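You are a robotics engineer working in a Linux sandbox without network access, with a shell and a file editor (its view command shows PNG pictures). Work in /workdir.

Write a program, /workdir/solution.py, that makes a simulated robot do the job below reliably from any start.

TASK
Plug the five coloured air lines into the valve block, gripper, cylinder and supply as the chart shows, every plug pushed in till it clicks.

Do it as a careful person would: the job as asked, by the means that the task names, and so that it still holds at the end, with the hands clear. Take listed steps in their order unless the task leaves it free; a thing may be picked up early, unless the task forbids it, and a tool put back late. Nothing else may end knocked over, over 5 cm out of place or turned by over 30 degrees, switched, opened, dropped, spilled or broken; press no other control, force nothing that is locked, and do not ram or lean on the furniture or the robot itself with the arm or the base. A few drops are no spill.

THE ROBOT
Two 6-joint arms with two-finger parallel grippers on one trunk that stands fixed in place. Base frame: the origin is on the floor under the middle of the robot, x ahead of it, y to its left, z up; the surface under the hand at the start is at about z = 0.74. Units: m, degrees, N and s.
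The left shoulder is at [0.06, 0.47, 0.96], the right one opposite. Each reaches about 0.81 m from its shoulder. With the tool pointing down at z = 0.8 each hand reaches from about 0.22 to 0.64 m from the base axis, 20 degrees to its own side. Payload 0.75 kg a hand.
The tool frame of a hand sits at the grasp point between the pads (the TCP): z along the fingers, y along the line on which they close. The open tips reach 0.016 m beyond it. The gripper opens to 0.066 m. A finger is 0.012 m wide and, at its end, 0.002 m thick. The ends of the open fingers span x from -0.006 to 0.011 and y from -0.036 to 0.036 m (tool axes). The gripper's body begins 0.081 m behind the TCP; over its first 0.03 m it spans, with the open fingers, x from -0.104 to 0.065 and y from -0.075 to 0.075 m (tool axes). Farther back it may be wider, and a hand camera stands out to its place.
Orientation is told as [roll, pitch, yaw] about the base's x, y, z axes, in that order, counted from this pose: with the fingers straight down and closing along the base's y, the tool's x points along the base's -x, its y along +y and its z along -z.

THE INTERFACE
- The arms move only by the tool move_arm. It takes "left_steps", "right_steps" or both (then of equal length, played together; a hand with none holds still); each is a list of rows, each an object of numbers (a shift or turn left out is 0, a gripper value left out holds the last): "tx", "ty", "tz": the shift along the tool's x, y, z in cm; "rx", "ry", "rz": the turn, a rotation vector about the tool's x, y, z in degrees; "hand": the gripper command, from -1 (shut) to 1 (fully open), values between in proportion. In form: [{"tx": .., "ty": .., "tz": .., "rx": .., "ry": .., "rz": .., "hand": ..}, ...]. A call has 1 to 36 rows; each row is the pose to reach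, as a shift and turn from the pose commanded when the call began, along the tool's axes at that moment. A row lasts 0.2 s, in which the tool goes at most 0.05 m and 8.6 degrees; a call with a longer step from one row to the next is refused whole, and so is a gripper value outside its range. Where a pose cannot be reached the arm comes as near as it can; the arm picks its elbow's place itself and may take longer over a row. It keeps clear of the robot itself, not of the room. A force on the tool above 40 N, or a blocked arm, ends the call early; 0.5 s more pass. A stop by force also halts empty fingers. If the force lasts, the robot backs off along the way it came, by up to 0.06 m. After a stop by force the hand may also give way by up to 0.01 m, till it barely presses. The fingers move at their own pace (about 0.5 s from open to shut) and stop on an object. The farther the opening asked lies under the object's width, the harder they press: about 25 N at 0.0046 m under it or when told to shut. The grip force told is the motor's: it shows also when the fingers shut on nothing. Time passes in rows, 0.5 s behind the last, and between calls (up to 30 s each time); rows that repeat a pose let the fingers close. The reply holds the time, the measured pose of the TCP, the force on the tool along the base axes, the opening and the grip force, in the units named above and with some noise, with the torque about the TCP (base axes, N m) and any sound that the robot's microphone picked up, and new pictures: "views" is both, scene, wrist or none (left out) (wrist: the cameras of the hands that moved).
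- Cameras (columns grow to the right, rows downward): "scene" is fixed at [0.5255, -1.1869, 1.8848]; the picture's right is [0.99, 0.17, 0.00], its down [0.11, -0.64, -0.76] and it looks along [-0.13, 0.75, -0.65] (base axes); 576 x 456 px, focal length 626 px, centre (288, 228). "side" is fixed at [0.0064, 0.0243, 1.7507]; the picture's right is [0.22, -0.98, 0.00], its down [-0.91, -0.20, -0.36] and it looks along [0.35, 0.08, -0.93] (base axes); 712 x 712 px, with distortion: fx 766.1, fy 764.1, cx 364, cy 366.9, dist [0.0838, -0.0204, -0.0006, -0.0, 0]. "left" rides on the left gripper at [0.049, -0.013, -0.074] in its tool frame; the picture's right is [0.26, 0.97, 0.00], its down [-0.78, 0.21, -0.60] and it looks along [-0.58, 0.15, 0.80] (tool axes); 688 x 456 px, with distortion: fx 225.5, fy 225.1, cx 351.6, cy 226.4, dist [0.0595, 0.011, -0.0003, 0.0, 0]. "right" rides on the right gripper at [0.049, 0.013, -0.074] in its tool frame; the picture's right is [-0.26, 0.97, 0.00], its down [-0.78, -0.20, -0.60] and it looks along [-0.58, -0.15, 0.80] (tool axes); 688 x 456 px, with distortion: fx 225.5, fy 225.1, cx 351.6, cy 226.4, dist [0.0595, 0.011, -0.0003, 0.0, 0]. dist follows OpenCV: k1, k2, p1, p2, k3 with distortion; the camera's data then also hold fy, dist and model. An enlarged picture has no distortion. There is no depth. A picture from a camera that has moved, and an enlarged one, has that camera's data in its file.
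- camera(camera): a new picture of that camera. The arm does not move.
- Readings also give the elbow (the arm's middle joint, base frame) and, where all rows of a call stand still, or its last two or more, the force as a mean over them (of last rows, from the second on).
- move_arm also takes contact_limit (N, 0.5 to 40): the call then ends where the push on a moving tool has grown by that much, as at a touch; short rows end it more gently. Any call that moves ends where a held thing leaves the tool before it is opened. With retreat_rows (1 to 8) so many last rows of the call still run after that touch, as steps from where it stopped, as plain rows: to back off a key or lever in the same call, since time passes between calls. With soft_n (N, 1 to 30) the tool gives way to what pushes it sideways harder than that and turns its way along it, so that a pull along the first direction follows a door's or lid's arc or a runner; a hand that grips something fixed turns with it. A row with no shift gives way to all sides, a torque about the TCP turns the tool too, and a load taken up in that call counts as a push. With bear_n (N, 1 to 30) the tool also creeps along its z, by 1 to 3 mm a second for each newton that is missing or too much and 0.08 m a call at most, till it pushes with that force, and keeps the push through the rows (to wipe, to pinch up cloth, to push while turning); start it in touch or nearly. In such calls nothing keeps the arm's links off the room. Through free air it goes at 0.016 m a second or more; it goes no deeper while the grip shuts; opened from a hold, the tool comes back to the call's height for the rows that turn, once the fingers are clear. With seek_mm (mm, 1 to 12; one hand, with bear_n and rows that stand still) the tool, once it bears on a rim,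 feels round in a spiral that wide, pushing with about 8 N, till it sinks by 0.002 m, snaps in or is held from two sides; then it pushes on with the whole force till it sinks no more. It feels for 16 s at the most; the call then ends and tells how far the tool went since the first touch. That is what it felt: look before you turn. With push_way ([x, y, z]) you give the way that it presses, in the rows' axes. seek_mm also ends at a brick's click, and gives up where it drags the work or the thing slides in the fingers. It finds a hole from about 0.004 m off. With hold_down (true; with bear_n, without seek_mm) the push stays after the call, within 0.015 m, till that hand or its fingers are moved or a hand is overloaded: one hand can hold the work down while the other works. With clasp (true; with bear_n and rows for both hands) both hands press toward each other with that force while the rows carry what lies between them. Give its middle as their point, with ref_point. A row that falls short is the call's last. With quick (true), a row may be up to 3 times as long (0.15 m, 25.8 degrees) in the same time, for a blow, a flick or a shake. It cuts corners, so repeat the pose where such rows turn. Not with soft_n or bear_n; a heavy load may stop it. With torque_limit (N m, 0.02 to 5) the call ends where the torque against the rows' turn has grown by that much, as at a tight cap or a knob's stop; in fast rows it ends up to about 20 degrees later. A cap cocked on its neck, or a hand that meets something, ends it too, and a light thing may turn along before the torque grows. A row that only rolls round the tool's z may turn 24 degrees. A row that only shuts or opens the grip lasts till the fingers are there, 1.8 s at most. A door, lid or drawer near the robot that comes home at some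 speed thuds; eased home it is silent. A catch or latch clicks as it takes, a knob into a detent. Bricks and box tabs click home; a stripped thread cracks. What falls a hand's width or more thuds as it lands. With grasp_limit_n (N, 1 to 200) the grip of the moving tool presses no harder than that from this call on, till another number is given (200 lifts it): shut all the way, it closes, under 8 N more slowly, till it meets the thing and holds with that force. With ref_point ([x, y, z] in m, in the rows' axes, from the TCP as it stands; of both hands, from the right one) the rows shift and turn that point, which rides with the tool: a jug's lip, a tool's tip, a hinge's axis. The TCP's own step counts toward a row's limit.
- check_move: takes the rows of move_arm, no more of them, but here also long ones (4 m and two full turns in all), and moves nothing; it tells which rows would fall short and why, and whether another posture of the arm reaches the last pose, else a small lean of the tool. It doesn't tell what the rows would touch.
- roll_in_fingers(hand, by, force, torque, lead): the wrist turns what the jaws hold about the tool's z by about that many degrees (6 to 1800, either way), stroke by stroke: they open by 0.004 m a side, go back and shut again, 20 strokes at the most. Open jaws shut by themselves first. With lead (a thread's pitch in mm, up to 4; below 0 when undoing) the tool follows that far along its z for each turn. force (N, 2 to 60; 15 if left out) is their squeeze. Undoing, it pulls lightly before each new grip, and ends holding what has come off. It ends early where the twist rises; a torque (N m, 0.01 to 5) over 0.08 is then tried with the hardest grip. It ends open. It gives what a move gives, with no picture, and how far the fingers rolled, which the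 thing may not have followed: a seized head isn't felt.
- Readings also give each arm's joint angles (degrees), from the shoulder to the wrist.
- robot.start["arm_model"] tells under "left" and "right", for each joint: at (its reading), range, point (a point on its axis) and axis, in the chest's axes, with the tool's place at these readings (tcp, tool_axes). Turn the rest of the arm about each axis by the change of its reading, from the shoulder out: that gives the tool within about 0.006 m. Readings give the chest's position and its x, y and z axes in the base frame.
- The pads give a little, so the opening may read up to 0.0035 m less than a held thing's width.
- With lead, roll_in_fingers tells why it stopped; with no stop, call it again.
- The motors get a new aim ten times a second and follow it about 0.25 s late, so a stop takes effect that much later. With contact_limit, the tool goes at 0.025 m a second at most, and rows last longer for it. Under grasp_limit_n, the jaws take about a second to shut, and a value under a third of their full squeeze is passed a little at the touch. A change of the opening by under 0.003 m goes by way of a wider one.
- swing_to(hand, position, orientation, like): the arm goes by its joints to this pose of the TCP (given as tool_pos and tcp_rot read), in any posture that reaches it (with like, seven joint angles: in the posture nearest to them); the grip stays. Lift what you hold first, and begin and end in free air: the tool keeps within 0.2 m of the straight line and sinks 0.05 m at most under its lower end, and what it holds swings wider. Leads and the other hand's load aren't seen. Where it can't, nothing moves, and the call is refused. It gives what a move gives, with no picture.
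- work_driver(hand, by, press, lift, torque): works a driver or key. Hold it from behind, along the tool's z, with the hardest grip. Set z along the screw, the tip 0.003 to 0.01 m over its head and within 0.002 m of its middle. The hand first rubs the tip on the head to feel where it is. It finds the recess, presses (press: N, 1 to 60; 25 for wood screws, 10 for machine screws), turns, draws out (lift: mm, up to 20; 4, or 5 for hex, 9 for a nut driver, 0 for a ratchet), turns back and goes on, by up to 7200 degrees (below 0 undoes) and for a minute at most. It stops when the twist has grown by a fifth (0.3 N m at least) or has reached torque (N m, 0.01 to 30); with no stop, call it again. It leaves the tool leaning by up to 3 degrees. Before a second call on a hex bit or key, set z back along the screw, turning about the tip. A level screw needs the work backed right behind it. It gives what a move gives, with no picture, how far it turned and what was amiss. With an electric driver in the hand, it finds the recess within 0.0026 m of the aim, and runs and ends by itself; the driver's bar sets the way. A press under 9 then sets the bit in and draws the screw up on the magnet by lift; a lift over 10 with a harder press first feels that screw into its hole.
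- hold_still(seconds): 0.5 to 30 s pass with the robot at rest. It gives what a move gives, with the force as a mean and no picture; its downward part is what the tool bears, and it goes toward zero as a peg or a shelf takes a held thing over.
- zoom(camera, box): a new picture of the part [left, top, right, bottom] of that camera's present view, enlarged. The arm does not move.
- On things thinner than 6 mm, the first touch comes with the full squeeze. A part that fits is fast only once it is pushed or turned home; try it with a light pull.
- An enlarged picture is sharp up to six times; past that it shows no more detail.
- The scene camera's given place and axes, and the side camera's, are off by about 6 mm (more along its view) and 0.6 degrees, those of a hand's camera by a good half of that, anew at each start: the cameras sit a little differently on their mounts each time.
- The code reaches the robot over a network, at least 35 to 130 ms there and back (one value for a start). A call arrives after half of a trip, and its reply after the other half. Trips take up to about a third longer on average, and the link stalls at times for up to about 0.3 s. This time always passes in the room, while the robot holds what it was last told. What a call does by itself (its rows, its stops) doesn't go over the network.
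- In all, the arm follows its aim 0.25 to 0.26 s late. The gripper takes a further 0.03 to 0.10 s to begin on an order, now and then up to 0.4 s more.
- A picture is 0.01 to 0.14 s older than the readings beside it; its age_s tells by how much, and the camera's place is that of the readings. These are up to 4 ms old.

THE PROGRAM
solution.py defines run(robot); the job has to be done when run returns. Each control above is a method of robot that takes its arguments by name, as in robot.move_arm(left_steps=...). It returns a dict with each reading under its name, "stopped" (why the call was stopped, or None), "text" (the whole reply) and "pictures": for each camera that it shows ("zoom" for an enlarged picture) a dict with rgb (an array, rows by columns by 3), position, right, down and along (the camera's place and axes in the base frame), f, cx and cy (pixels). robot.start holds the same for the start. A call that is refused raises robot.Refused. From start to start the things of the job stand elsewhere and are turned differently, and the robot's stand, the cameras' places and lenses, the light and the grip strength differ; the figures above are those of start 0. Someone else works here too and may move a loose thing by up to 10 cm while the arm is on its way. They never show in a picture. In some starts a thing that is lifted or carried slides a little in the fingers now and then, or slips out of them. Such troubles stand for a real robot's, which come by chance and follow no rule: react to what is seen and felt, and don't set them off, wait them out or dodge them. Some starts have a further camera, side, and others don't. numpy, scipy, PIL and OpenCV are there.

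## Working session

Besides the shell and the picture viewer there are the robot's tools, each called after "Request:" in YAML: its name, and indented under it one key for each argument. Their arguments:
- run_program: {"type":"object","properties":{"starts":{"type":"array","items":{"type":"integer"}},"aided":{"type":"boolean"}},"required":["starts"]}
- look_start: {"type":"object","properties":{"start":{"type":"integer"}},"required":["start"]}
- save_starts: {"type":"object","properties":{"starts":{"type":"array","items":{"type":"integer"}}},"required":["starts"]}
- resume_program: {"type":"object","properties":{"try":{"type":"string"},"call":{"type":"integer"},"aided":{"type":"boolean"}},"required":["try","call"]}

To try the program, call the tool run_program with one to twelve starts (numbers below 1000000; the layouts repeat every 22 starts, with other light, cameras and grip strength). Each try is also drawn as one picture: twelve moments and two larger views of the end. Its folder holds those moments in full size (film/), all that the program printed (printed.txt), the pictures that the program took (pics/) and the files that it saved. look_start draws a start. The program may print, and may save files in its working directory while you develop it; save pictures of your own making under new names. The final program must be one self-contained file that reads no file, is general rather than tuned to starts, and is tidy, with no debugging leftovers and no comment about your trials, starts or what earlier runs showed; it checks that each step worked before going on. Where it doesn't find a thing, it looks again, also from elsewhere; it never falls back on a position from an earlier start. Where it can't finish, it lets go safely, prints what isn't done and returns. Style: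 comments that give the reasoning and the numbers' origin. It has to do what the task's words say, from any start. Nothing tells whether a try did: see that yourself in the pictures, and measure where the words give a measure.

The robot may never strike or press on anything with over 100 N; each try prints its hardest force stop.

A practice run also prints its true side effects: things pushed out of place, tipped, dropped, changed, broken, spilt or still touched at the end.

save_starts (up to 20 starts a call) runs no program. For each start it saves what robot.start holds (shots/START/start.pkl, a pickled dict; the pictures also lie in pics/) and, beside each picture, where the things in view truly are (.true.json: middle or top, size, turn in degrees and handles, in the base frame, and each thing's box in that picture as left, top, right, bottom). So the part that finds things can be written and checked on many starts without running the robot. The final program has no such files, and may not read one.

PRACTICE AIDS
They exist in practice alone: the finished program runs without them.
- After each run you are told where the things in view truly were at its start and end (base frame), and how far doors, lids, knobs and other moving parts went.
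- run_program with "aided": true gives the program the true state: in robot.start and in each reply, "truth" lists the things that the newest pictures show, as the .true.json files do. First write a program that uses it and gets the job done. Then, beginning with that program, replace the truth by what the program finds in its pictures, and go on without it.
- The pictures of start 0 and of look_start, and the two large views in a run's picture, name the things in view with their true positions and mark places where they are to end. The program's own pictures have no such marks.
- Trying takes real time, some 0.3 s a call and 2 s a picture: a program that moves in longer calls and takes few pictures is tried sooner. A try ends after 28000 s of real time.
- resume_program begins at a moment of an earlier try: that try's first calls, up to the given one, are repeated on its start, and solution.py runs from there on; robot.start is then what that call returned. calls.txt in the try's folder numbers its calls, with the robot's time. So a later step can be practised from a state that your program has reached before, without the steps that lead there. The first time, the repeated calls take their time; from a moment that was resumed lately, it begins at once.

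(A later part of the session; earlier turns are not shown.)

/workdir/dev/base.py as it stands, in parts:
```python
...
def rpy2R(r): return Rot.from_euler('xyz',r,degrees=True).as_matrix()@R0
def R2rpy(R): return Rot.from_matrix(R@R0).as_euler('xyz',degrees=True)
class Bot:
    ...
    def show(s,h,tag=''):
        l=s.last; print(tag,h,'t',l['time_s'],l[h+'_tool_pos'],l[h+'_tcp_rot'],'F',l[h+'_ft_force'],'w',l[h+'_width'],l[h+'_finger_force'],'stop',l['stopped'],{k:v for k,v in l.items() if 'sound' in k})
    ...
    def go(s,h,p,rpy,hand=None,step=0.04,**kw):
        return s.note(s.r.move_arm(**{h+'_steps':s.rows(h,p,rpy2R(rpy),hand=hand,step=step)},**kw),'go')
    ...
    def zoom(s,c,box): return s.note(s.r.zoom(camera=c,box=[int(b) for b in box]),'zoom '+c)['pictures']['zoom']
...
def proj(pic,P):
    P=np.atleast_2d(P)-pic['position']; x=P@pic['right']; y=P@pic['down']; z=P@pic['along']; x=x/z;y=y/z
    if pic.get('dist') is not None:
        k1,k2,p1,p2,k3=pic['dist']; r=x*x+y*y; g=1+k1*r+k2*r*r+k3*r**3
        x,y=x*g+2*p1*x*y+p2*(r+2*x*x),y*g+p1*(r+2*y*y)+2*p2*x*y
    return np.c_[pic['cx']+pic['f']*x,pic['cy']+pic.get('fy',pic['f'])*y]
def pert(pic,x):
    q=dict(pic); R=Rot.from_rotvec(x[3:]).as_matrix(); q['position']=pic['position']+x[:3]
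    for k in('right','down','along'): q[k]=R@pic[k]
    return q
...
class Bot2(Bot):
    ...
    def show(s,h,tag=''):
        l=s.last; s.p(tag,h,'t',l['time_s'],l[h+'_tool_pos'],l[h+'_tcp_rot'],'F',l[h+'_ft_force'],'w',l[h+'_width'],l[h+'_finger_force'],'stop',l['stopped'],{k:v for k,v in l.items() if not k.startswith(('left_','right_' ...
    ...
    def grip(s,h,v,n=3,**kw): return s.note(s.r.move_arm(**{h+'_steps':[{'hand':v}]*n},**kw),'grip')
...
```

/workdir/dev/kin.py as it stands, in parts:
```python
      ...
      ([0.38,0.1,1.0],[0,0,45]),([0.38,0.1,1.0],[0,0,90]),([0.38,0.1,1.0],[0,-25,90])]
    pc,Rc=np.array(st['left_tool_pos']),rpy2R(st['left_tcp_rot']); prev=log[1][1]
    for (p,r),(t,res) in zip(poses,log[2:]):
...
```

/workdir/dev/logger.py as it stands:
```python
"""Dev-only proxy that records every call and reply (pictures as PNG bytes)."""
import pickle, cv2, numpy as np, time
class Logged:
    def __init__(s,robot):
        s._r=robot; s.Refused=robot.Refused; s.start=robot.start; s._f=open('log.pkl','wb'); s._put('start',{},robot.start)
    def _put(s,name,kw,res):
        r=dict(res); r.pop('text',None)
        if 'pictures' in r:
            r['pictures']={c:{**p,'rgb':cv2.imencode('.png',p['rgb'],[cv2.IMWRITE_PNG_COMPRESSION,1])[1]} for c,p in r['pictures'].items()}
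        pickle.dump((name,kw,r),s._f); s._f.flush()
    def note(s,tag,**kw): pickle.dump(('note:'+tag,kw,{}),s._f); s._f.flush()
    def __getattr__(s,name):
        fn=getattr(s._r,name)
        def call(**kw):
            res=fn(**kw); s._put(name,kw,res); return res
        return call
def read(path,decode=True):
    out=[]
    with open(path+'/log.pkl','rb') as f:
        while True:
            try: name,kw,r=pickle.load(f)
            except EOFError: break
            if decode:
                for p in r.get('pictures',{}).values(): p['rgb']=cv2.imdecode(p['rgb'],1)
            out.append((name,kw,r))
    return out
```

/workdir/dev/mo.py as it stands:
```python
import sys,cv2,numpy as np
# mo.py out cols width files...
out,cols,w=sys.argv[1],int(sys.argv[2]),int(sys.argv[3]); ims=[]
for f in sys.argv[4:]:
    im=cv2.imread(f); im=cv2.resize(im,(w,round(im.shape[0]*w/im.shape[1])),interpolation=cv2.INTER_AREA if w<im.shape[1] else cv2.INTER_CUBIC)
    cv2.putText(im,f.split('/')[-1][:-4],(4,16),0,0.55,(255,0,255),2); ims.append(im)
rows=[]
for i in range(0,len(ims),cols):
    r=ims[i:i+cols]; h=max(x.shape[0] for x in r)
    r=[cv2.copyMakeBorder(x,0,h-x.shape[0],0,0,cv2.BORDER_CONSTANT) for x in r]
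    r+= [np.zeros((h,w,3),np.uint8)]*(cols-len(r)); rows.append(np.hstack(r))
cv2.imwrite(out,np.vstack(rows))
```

View /workdir/v/a.png

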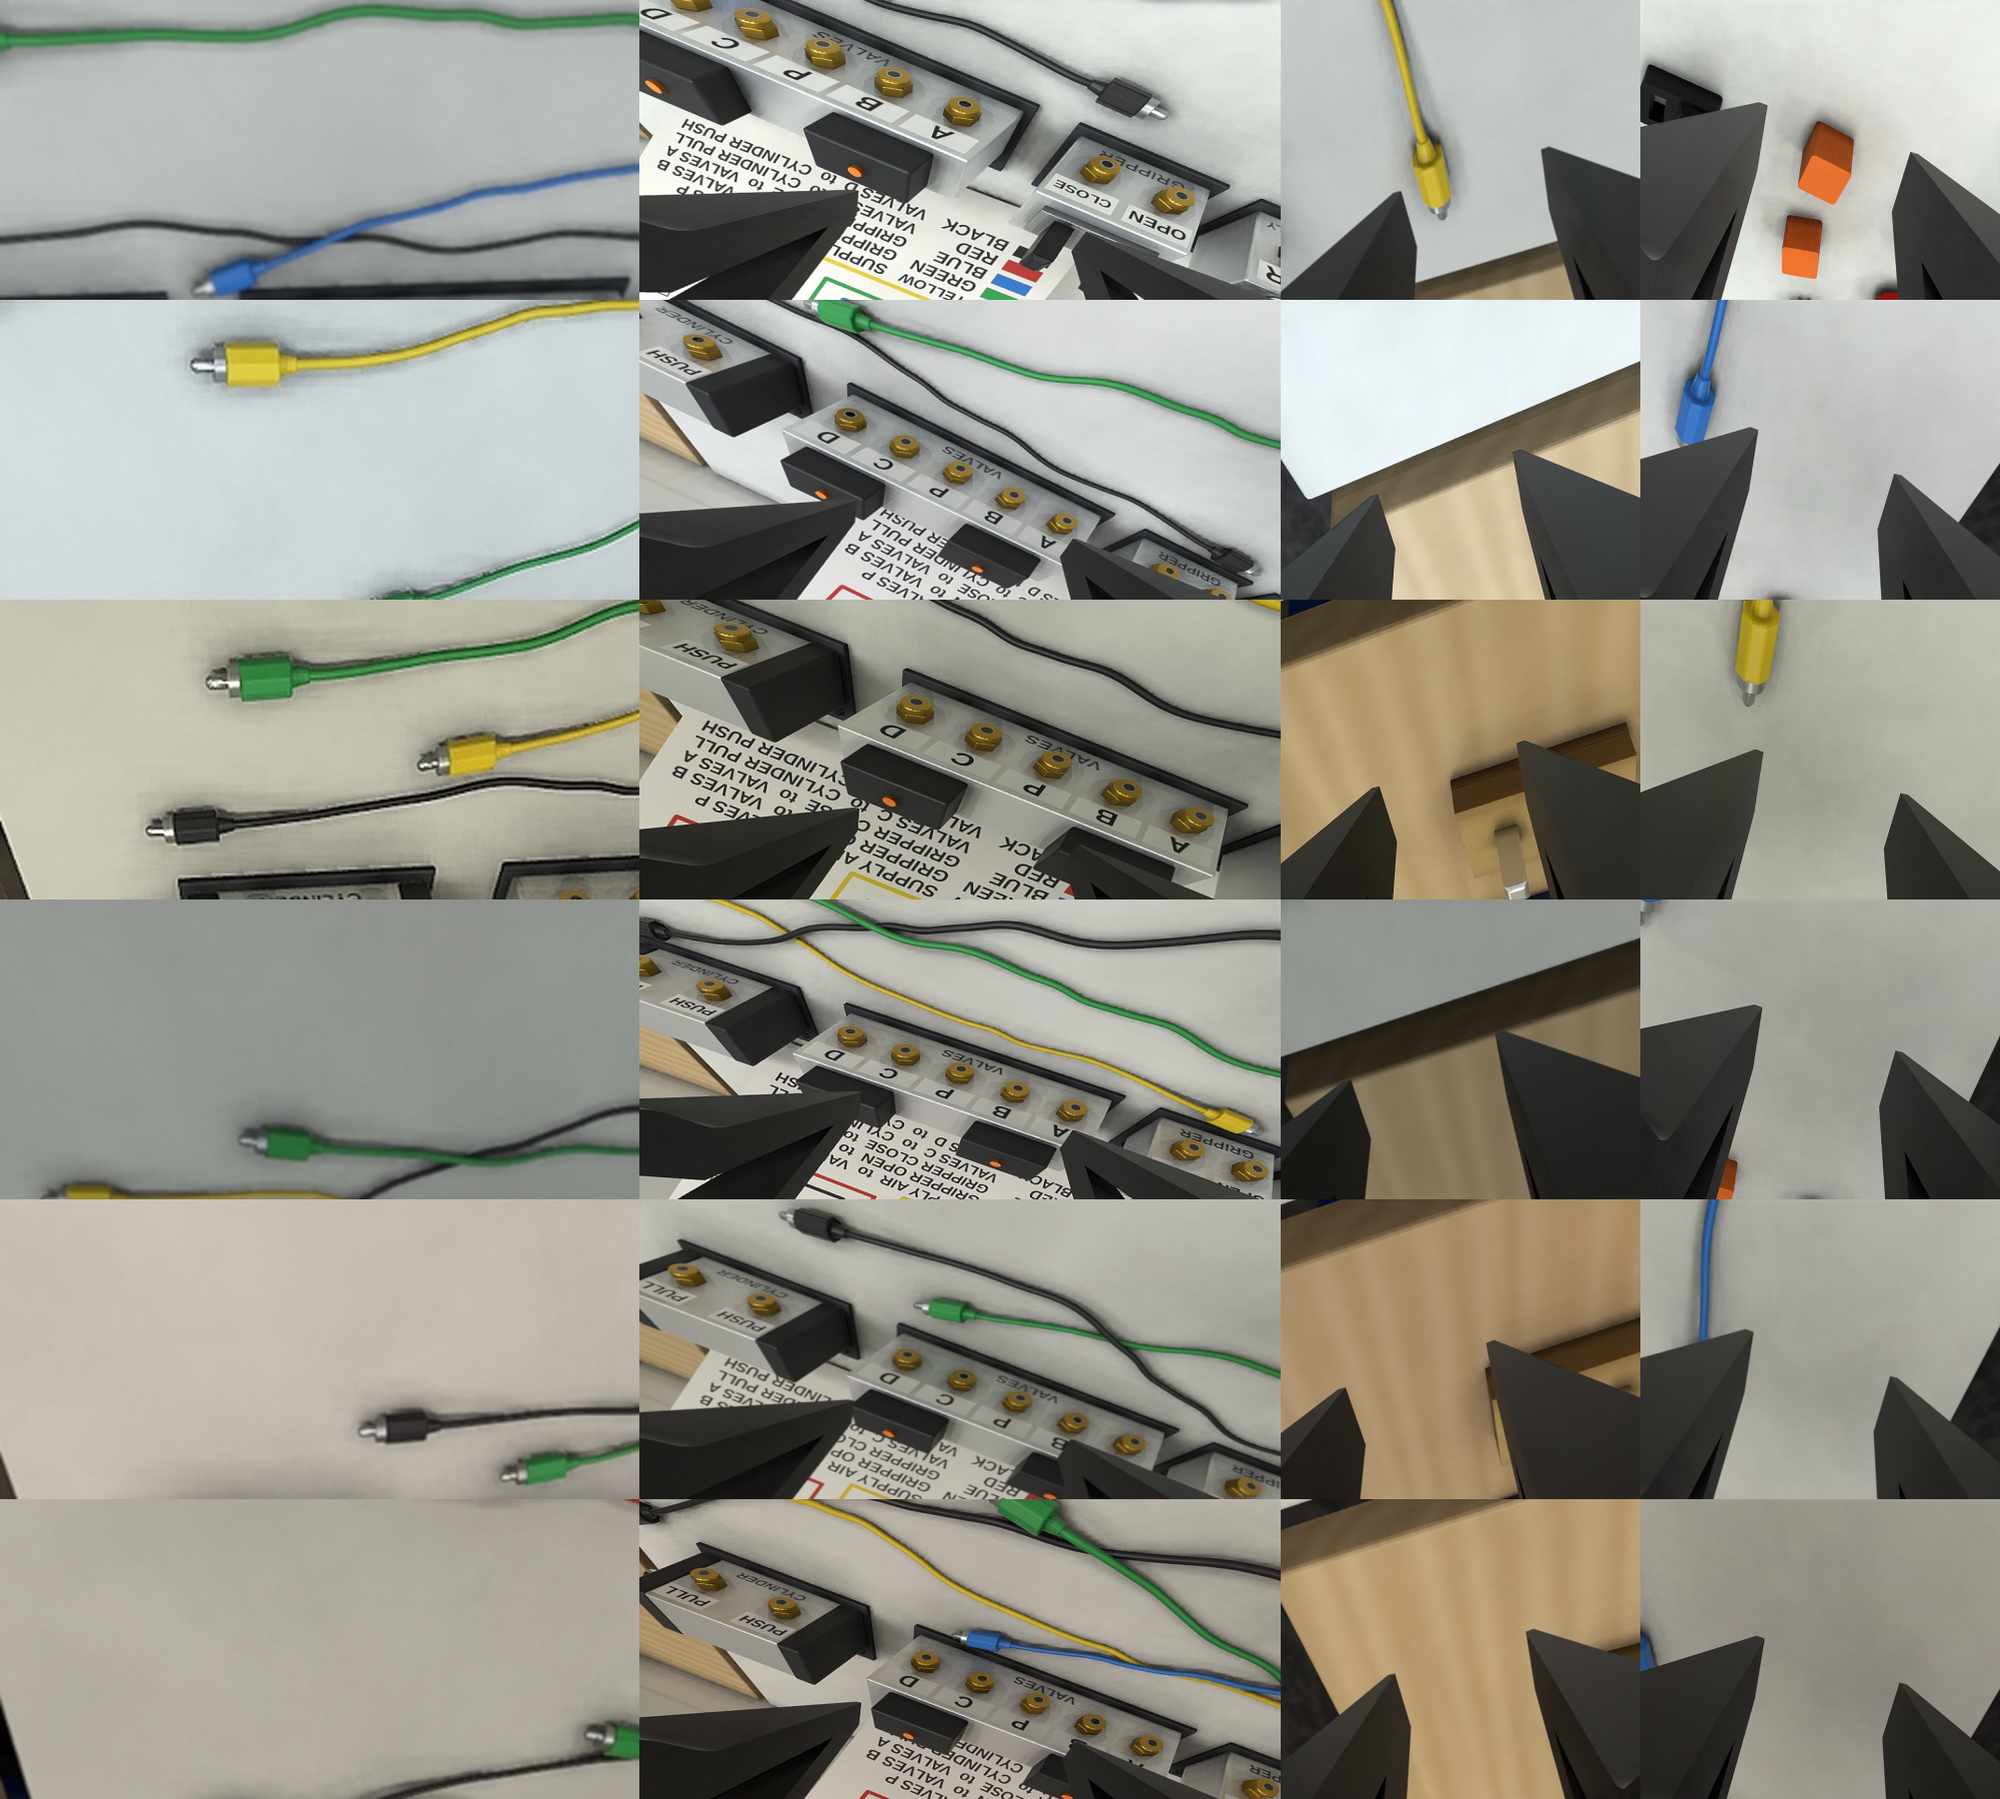

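```bash
cd /workdir
cat > solution.py <<'E'
import sys,os,time; sys.path.insert(0,'/workdir/dev')
from base import *
from logger import Logged
def run(robot):
    robot=Logged(robot); b=Bot2(robot); h='left'
    b.go('right',[0.25,-0.45,1.0],[0,0,0])
    S=robot.start['pictures']['side']; T=np.array([0.37,0.10,0.93]); v=T-S['position']; v/=np.linalg.norm(v)
    z=np.cross(v,[0,0,1]); z/=np.linalg.norm(z)
    if z[1]>0: z=-z
    b.grip(h,-0.4)
    for R in (np.c_[v,np.cross(z,v),z],np.c_[np.cross(-v,z),-v,z]):
        b.note(robot.swing_to(hand=h,position=T.tolist(),orientation=R2rpy(R).tolist())); b.show(h)
        u,w=proj(S,T-0.07*z)[0]; b.zoom('side',[u-115,w-115,u+115,w+115])
    b.note(robot.swing_to(hand=h,position=[0.40,0.5,0.9],orientation=[0,0,-60],like=[0,0,0,100,0,80,-60])); b.grip(h,1)
    b.go(h,[0.47,0.50,0.80],[0,-15,-80]); b.zoom(h,[200,100,500,330])
    b.go(h,[0.46,0.393,0.82],[0,-25,0]); b.zoom(h,[200,100,500,330]); b.zoom(h,[295,130,405,200])
    b.go(h,[0.47,0.29,0.83],[0,0,0]); b.zoom(h,[200,100,500,330])
    b.go(h,[0.46,0.1,0.82],[0,-25,0]); b.zoom(h,[295,130,405,200])
    b.go(h,[0.43,0.395,0.79],[0,20,0]); b.zoom(h,[270,130,430,250])
E
```

```text
(no output)
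```

Request:
run_program:
  starts: [0]

```text
start 0: the program ran to its end; ended at 25 s after 19 calls; force stops 0; side effects: none; picture: runs/010_start0/film.png
truly, at the start (base frame, m): red air line middle [0.243, 0.086, 0.743]; red hose plug middle [0.259, 0.322, 0.747], turned -13.0 degrees; red hose plug middle [0.227, -0.151, 0.747], turned -12.0 degrees; blue air line middle [0.32, 0.213, 0.743]; blue hose plug middle [0.339, 0.45, 0.747], turned -12.0 degrees; blue hose plug middle [0.301, -0.023, 0.747], turned -13.0 degrees; yellow air line middle [0.411, 0.201, 0.743]; yellow hose plug middle [0.373, 0.436, 0.747], turned 4.0 degrees; yellow hose plug middle [0.45, -0.033, 0.747], turned 5.0 degrees; black air line middle [0.441, 0.01, 0.743]; black hose plug middle [0.451, 0.247, 0.747], turned -6.0 degrees; black hose plug middle [0.424, -0.227, 0.747], turned -11.0 degrees; green air line middle [0.468, 0.162, 0.743]; green hose plug middle [0.442, 0.397, 0.747], turned -3.0 degrees; green hose plug middle [0.494, -0.074, 0.747], turned -2.0 degrees; air line chart middle [0.706, 0.021, 0.873], turned -91.0 degrees
truly, at the end (base frame, m): red air line middle [0.243, 0.086, 0.743]; red hose plug middle [0.259, 0.322, 0.747], turned -13.0 degrees; red hose plug middle [0.227, -0.151, 0.747], turned -12.0 degrees; blue air line middle [0.32, 0.213, 0.743]; blue hose plug middle [0.339, 0.45, 0.747], turned -12.0 degrees; blue hose plug middle [0.301, -0.023, 0.747], turned -13.0 degrees; yellow air line middle [0.411, 0.201, 0.743]; yellow hose plug middle [0.373, 0.436, 0.747], turned 4.0 degrees; yellow hose plug middle [0.45, -0.033, 0.747], turned 5.0 degrees; black air line middle [0.441, 0.01, 0.743]; black hose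 plug middle [0.451, 0.247, 0.747], turned -6.0 degrees; black hose plug middle [0.424, -0.227, 0.747], turned -11.0 degrees; green air line middle [0.468, 0.162, 0.743]; green hose plug middle [0.442, 0.397, 0.747], turned -3.0 degrees; green hose plug middle [0.494, -0.074, 0.747], turned -2.0 degrees; model forearm middle [0.441, -0.494, 0.922], turned to 120.0 degrees (shut 0.0, open 120.0)
truly, parts that move: model forearm turns from 0 (shut) to 120 (open) degrees: 120 at the start, 120 to 120 on the way, 120 at the end
```

```bash
cd /workdir; R=$(ls -d runs/* | tail -1); echo $R; cat $R/out.txt | cut -c1-130; cat > dev/t7.py <<'E'
import sys; sys.path.insert(0,'dev')
from logger import read
from base import *
L=read(sys.argv[1]); ims=[]; last=None; k=0
for n,kw,r in L:
    if 'left_tool_pos' in r: last=r
    if n=='zoom' and kw['camera']=='side':
        p=pert(r['pictures']['zoom'],np.r_[0.008,-0.0017,0.0141,0,np.radians(.2),0]); T=np.array(last['left_tool_pos']); R=rpy2R(last['left_tcp_rot']); a=R[:,1] if k==0 else R[:,0]; k+=1
        g=np.mgrid[-0.11:0.11:880j,-0.17:0.04:840j]; P=T+g[0].reshape(-1,1)*a+g[1].reshape(-1,1)*R[:,2]
        uv=proj(p,P).reshape(880,840,2).astype(np.float32); im=cv2.remap(p['rgb'],uv[...,0],uv[...,1],cv2.INTER_CUBIC); im=(255*(im/255.)**0.6).astype(np.uint8)
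        for i in range(-110,111,10): cv2.line(im,(0,(i+110)*4),(840,(i+110)*4),(0,255,255) if i%50 else (255,0,0),1); cv2.putText(im,str(i),(0,(i+110)*4),0,.4,(255,0,0))
        for i in range(-170,41,10): cv2.line(im,((i+170)*4,0),((i+170)*4,880),(0,255,255) if i%50 else (255,0,0),1); cv2.putText(im,str(i),((i+170)*4,12),0,.35,(255,0,0))
        ims.append(im)
cv2.imwrite('v/a.png',np.hstack(ims)[...,::-1])
E
python3 dev/t7.py $R;  python3 dev/mo.py v/b.png 3 660 $(ls $R/pics/*zoom.png | tail -6)
```

```text
runs/010_start0
 left t 8.1 [0.3709, 0.1007, 0.9276] [89.3, -65.1, -167.7] F [2.5, -0.9, 4.4] w 0.0196 0.1 stop None {}
 left t 10.1 [0.3694, 0.1002, 0.9258] [89.5, 24.0, -168.5] F [1.5, -1.6, 4.1] w 0.0196 0.1 stop None {}
```

View /workdir/v/a.png

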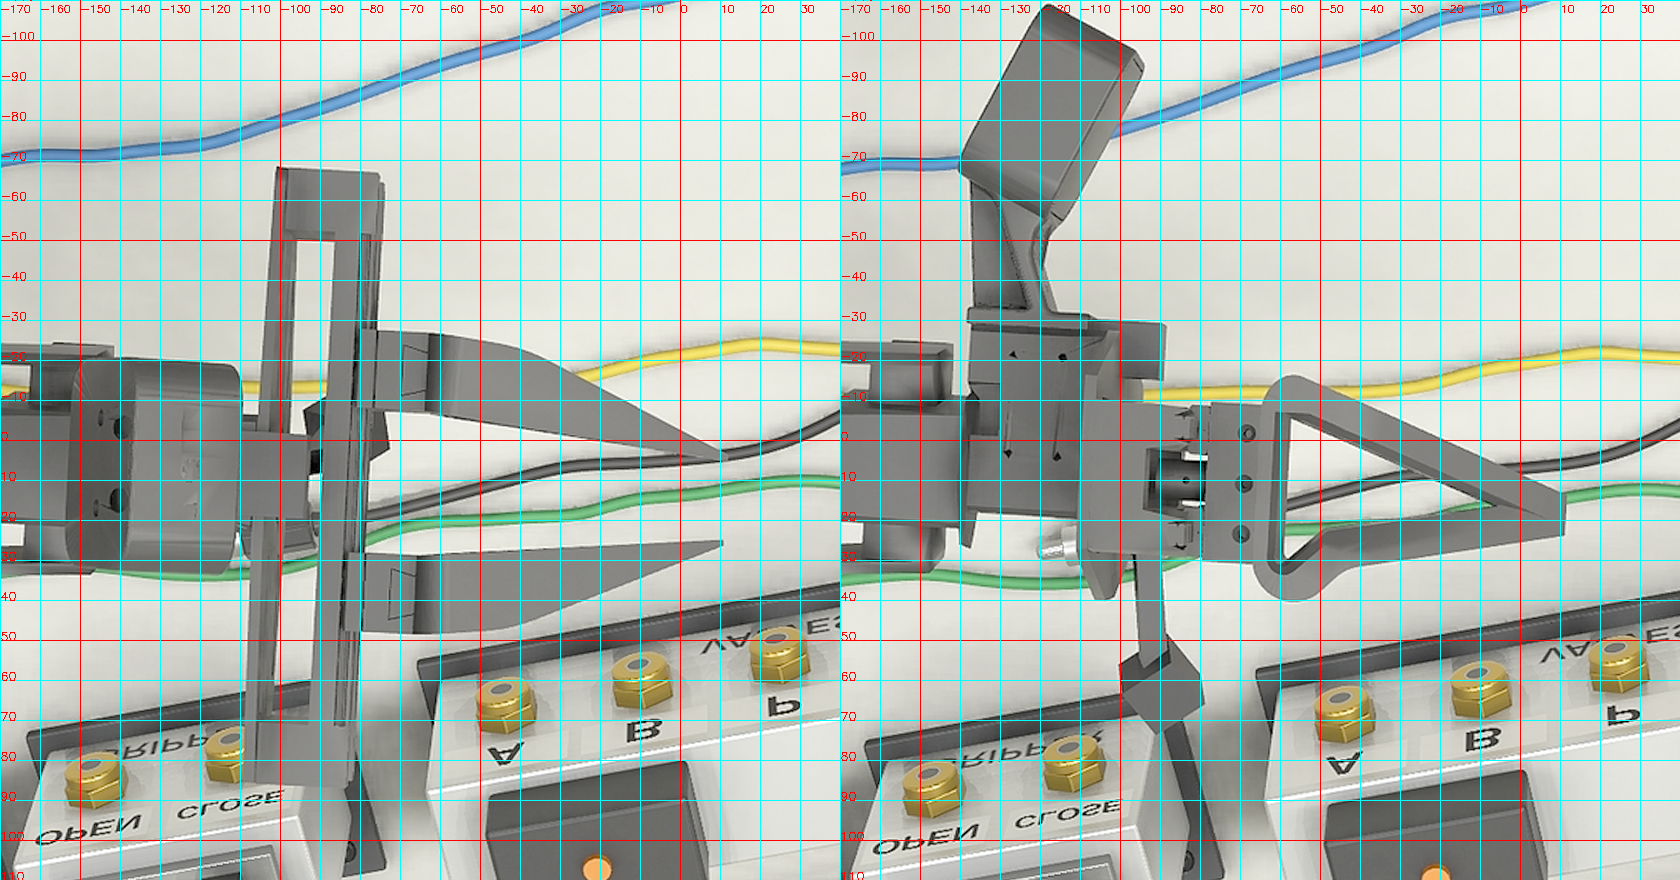

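View /workdir/v/b.png

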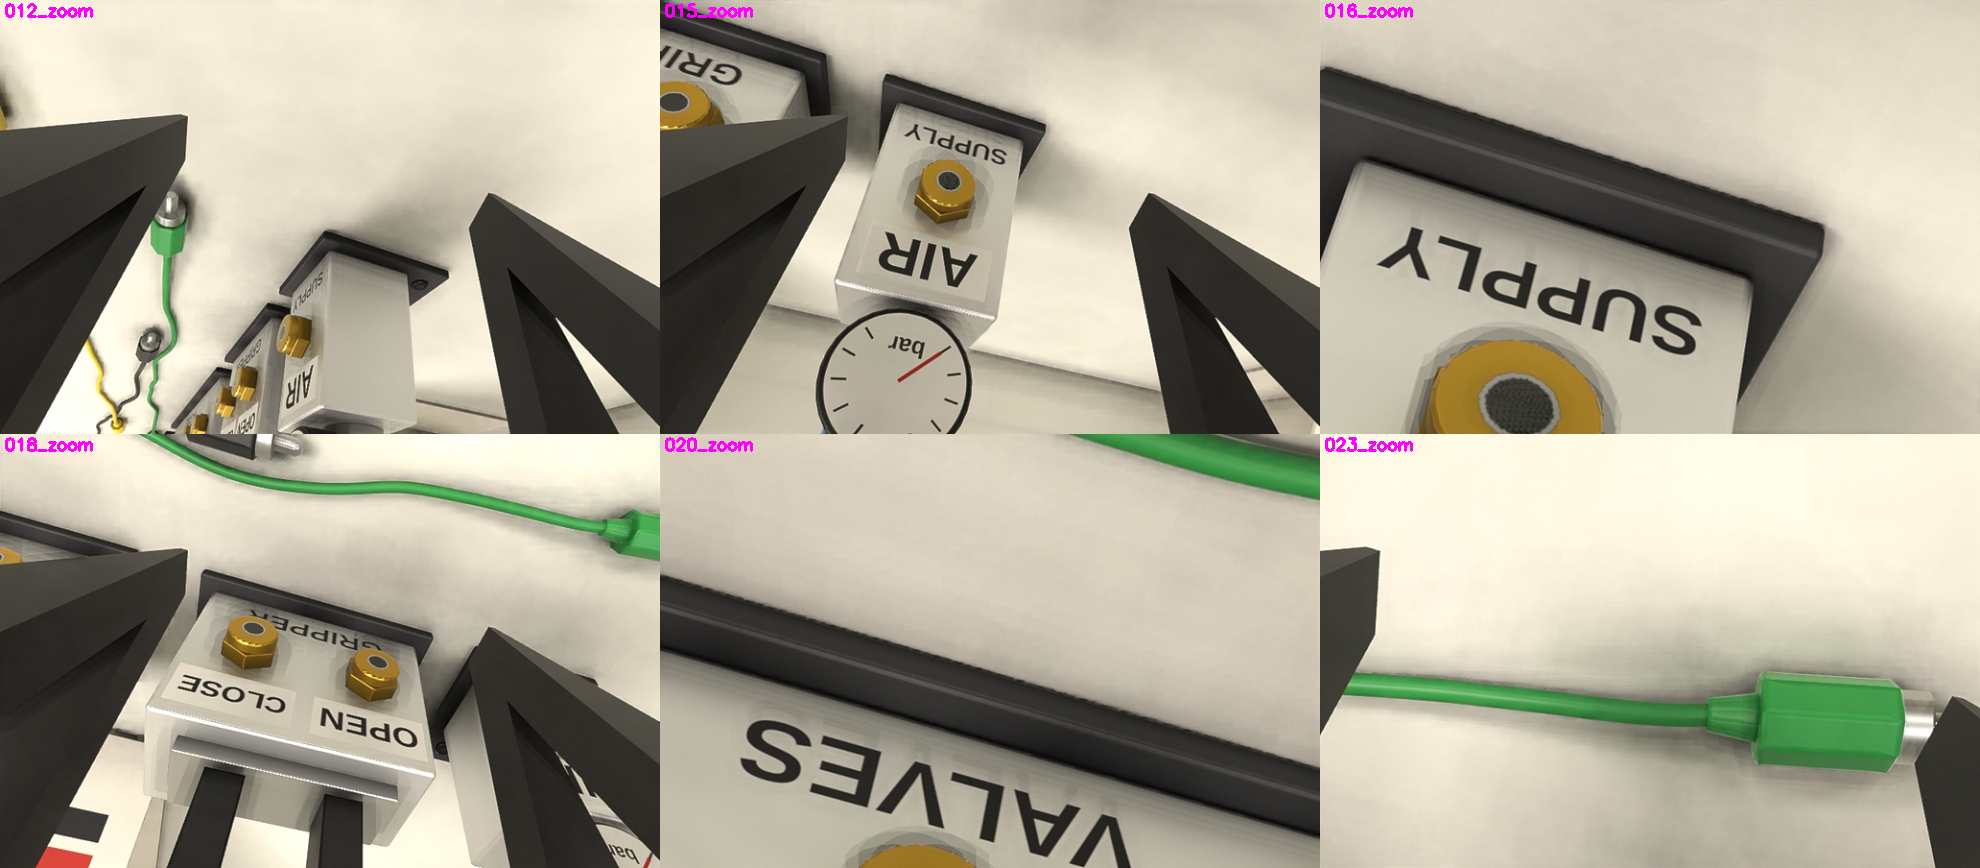

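```bash
cd /workdir && ls && cat src/00_head.py src/10_arm.py && cat dev/logger.py && ls runs dev v | head -150
```

```text
dev
pics
runs
shots
solution.py
src
start0
v
import math

import cv2
import numpy as np
from scipy import ndimage
from scipy.optimize import least_squares
from scipy.spatial.transform import Rotation

def rx(a):
    c, s = math.cos(a), math.sin(a)
    return np.array([[1, 0, 0], [0, c, -s], [0, s, c]])


def ry(a):
    c, s = math.cos(a), math.sin(a)
    return np.array([[c, 0, s], [0, 1, 0], [-s, 0, c]])


def rz(a):
    c, s = math.cos(a), math.sin(a)
    return np.array([[c, -s, 0], [s, c, 0], [0, 0, 1]])


def turn(vector):
    return cv2.Rodrigues(np.asarray(vector, float))[0]


def turn_vector(R):
    return Rotation.from_matrix(R).as_rotvec()


def unit(v):
    v = np.asarray(v, float)
    return v / np.linalg.norm(v, axis=-1, keepdims=True)


def wrap(a):
    return (a + math.pi) % (2 * math.pi) - math.pi


DOWN = np.diag([-1.0, 1.0, -1.0])   # the tool's axes with the fingers straight down


def attitude(yaw, tilt=0.0, lean=0.0):
    """Tool axes for a plug that points along yaw: the fingers slant toward its tip by tilt,
    and the hand leans about the plug's axis, to the plug's right, by lean (radians)."""
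    return rz(yaw) @ rx(lean) @ ry(-tilt) @ DOWN


class Chain:
    """Kinematics of one arm: waist, shoulder, elbow and a wrist whose three axes meet."""

    def __init__(self, model, chest):
        used = [0, 1, 3, 4, 5, 6]    # the third of the seven joints is fixed
        point = np.array(model["point"])[used]
        at = np.radians(model["at"])[used]
        mirror = np.sign(model["axis"][0][2])
        self.sign = np.array([mirror, 1, 1, mirror, 1, mirror])
        self.range = np.radians(model["range"])[used]
        self.shoulder = point[1] + chest
        upper = point[2] - point[1]
        self.upper = np.linalg.norm(upper)
        self.fore = np.linalg.norm(point[4] - point[2])
        self.hand = np.linalg.norm(np.array(model["tcp"]) - point[4])
        out = rz(mirror * at[0]).T @ upper
        self.bend = math.atan2(out[0], out[2]) - at[1]   # the upper arm's slant at reading 0

    def forward(self, q):
        a = q * self.sign
        waist = rz(a[0])
        fore = waist @ ry(a[1] + a[2])
        R = fore @ rz(a[3]) @ ry(a[4]) @ rz(a[5])
        elbow = self.shoulder + self.upper * (waist @ ry(a[1] + self.bend))[:, 2]
        return elbow + self.fore * fore[:, 2] + self.hand * R[:, 2], R

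    def stretch(self, p, R):
        """How far the wrist is from the shoulder, as a share of the straight arm."""
        return np.linalg.norm(p - self.hand * R[:, 2] - self.shoulder) / (self.upper + self.fore)

    def inverse(self, p, R):
        """Elbow-up joints for a pose; out of reach, those of the straight arm."""
        w = p - self.hand * R[:, 2] - self.shoulder
        waist = math.atan2(w[1], w[0])
        d = min(np.linalg.norm(w), self.upper + self.fore - 1e-6)
        inner = math.acos(np.clip((self.upper ** 2 + d * d - self.fore ** 2) / (2 * self.upper * d), -1, 1))
        outer = math.acos(np.clip((self.fore ** 2 + d * d - self.upper ** 2) / (2 * self.fore * d), -1, 1))
        line = math.atan2(math.hypot(w[0], w[1]), w[2])
        shoulder, fore = line - inner - self.bend, line + outer
        M = (rz(waist) @ ry(fore)).T @ R
        return self.sign * [waist, shoulder, fore - shoulder, math.atan2(M[1, 2], M[0, 2]),
                            math.acos(np.clip(M[2, 2], -1, 1)), math.atan2(M[2, 1], -M[2, 0])]
"""Dev-only proxy that records every call and reply (pictures as PNG bytes)."""
import pickle, cv2, numpy as np, time
class Logged:
    def __init__(s,robot):
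        s._r=robot; s.Refused=robot.Refused; s.start=robot.start; s._f=open('log.pkl','wb'); s._put('start',{},robot.start)
    def _put(s,name,kw,res):
        r=dict(res); r.pop('text',None)
        if 'pictures' in r:
            r['pictures']={c:{**p,'rgb':cv2.imencode('.png',p['rgb'],[cv2.IMWRITE_PNG_COMPRESSION,1])[1]} for c,p in r['pictures'].items()}
        pickle.dump((name,kw,r),s._f); s._f.flush()
    def note(s,tag,**kw): pickle.dump(('note:'+tag,kw,{}),s._f); s._f.flush()
    def __getattr__(s,name):
        fn=getattr(s._r,name)
        def call(**kw):
            res=fn(**kw); s._put(name,kw,res); return res
        return call
def read(path,decode=True):
    out=[]
    with open(path+'/log.pkl','rb') as f:
        while True:
            try: name,kw,r=pickle.load(f)
            except EOFError: break
            if decode:
                for p in r.get('pictures',{}).values(): p['rgb']=cv2.imdecode(p['rgb'],1)
            out.append((name,kw,r))
    return out
dev:
__pycache__
ba0.py
base.py
kin.py
logger.py
m2.py
m3.py
mo.py
mont.py
t1.py
t2.py
t3.py
t4.py
t5.py
t6.py
t7.py

runs:
003_start0
004_start0
006_start0
007_start0
008_start0
009_start1
009_start10
009_start13
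009_start16
009_start19
009_start8
010_start0

v:
a.png
b.png
side0.png
side12.png
side18.png
side6.png
```

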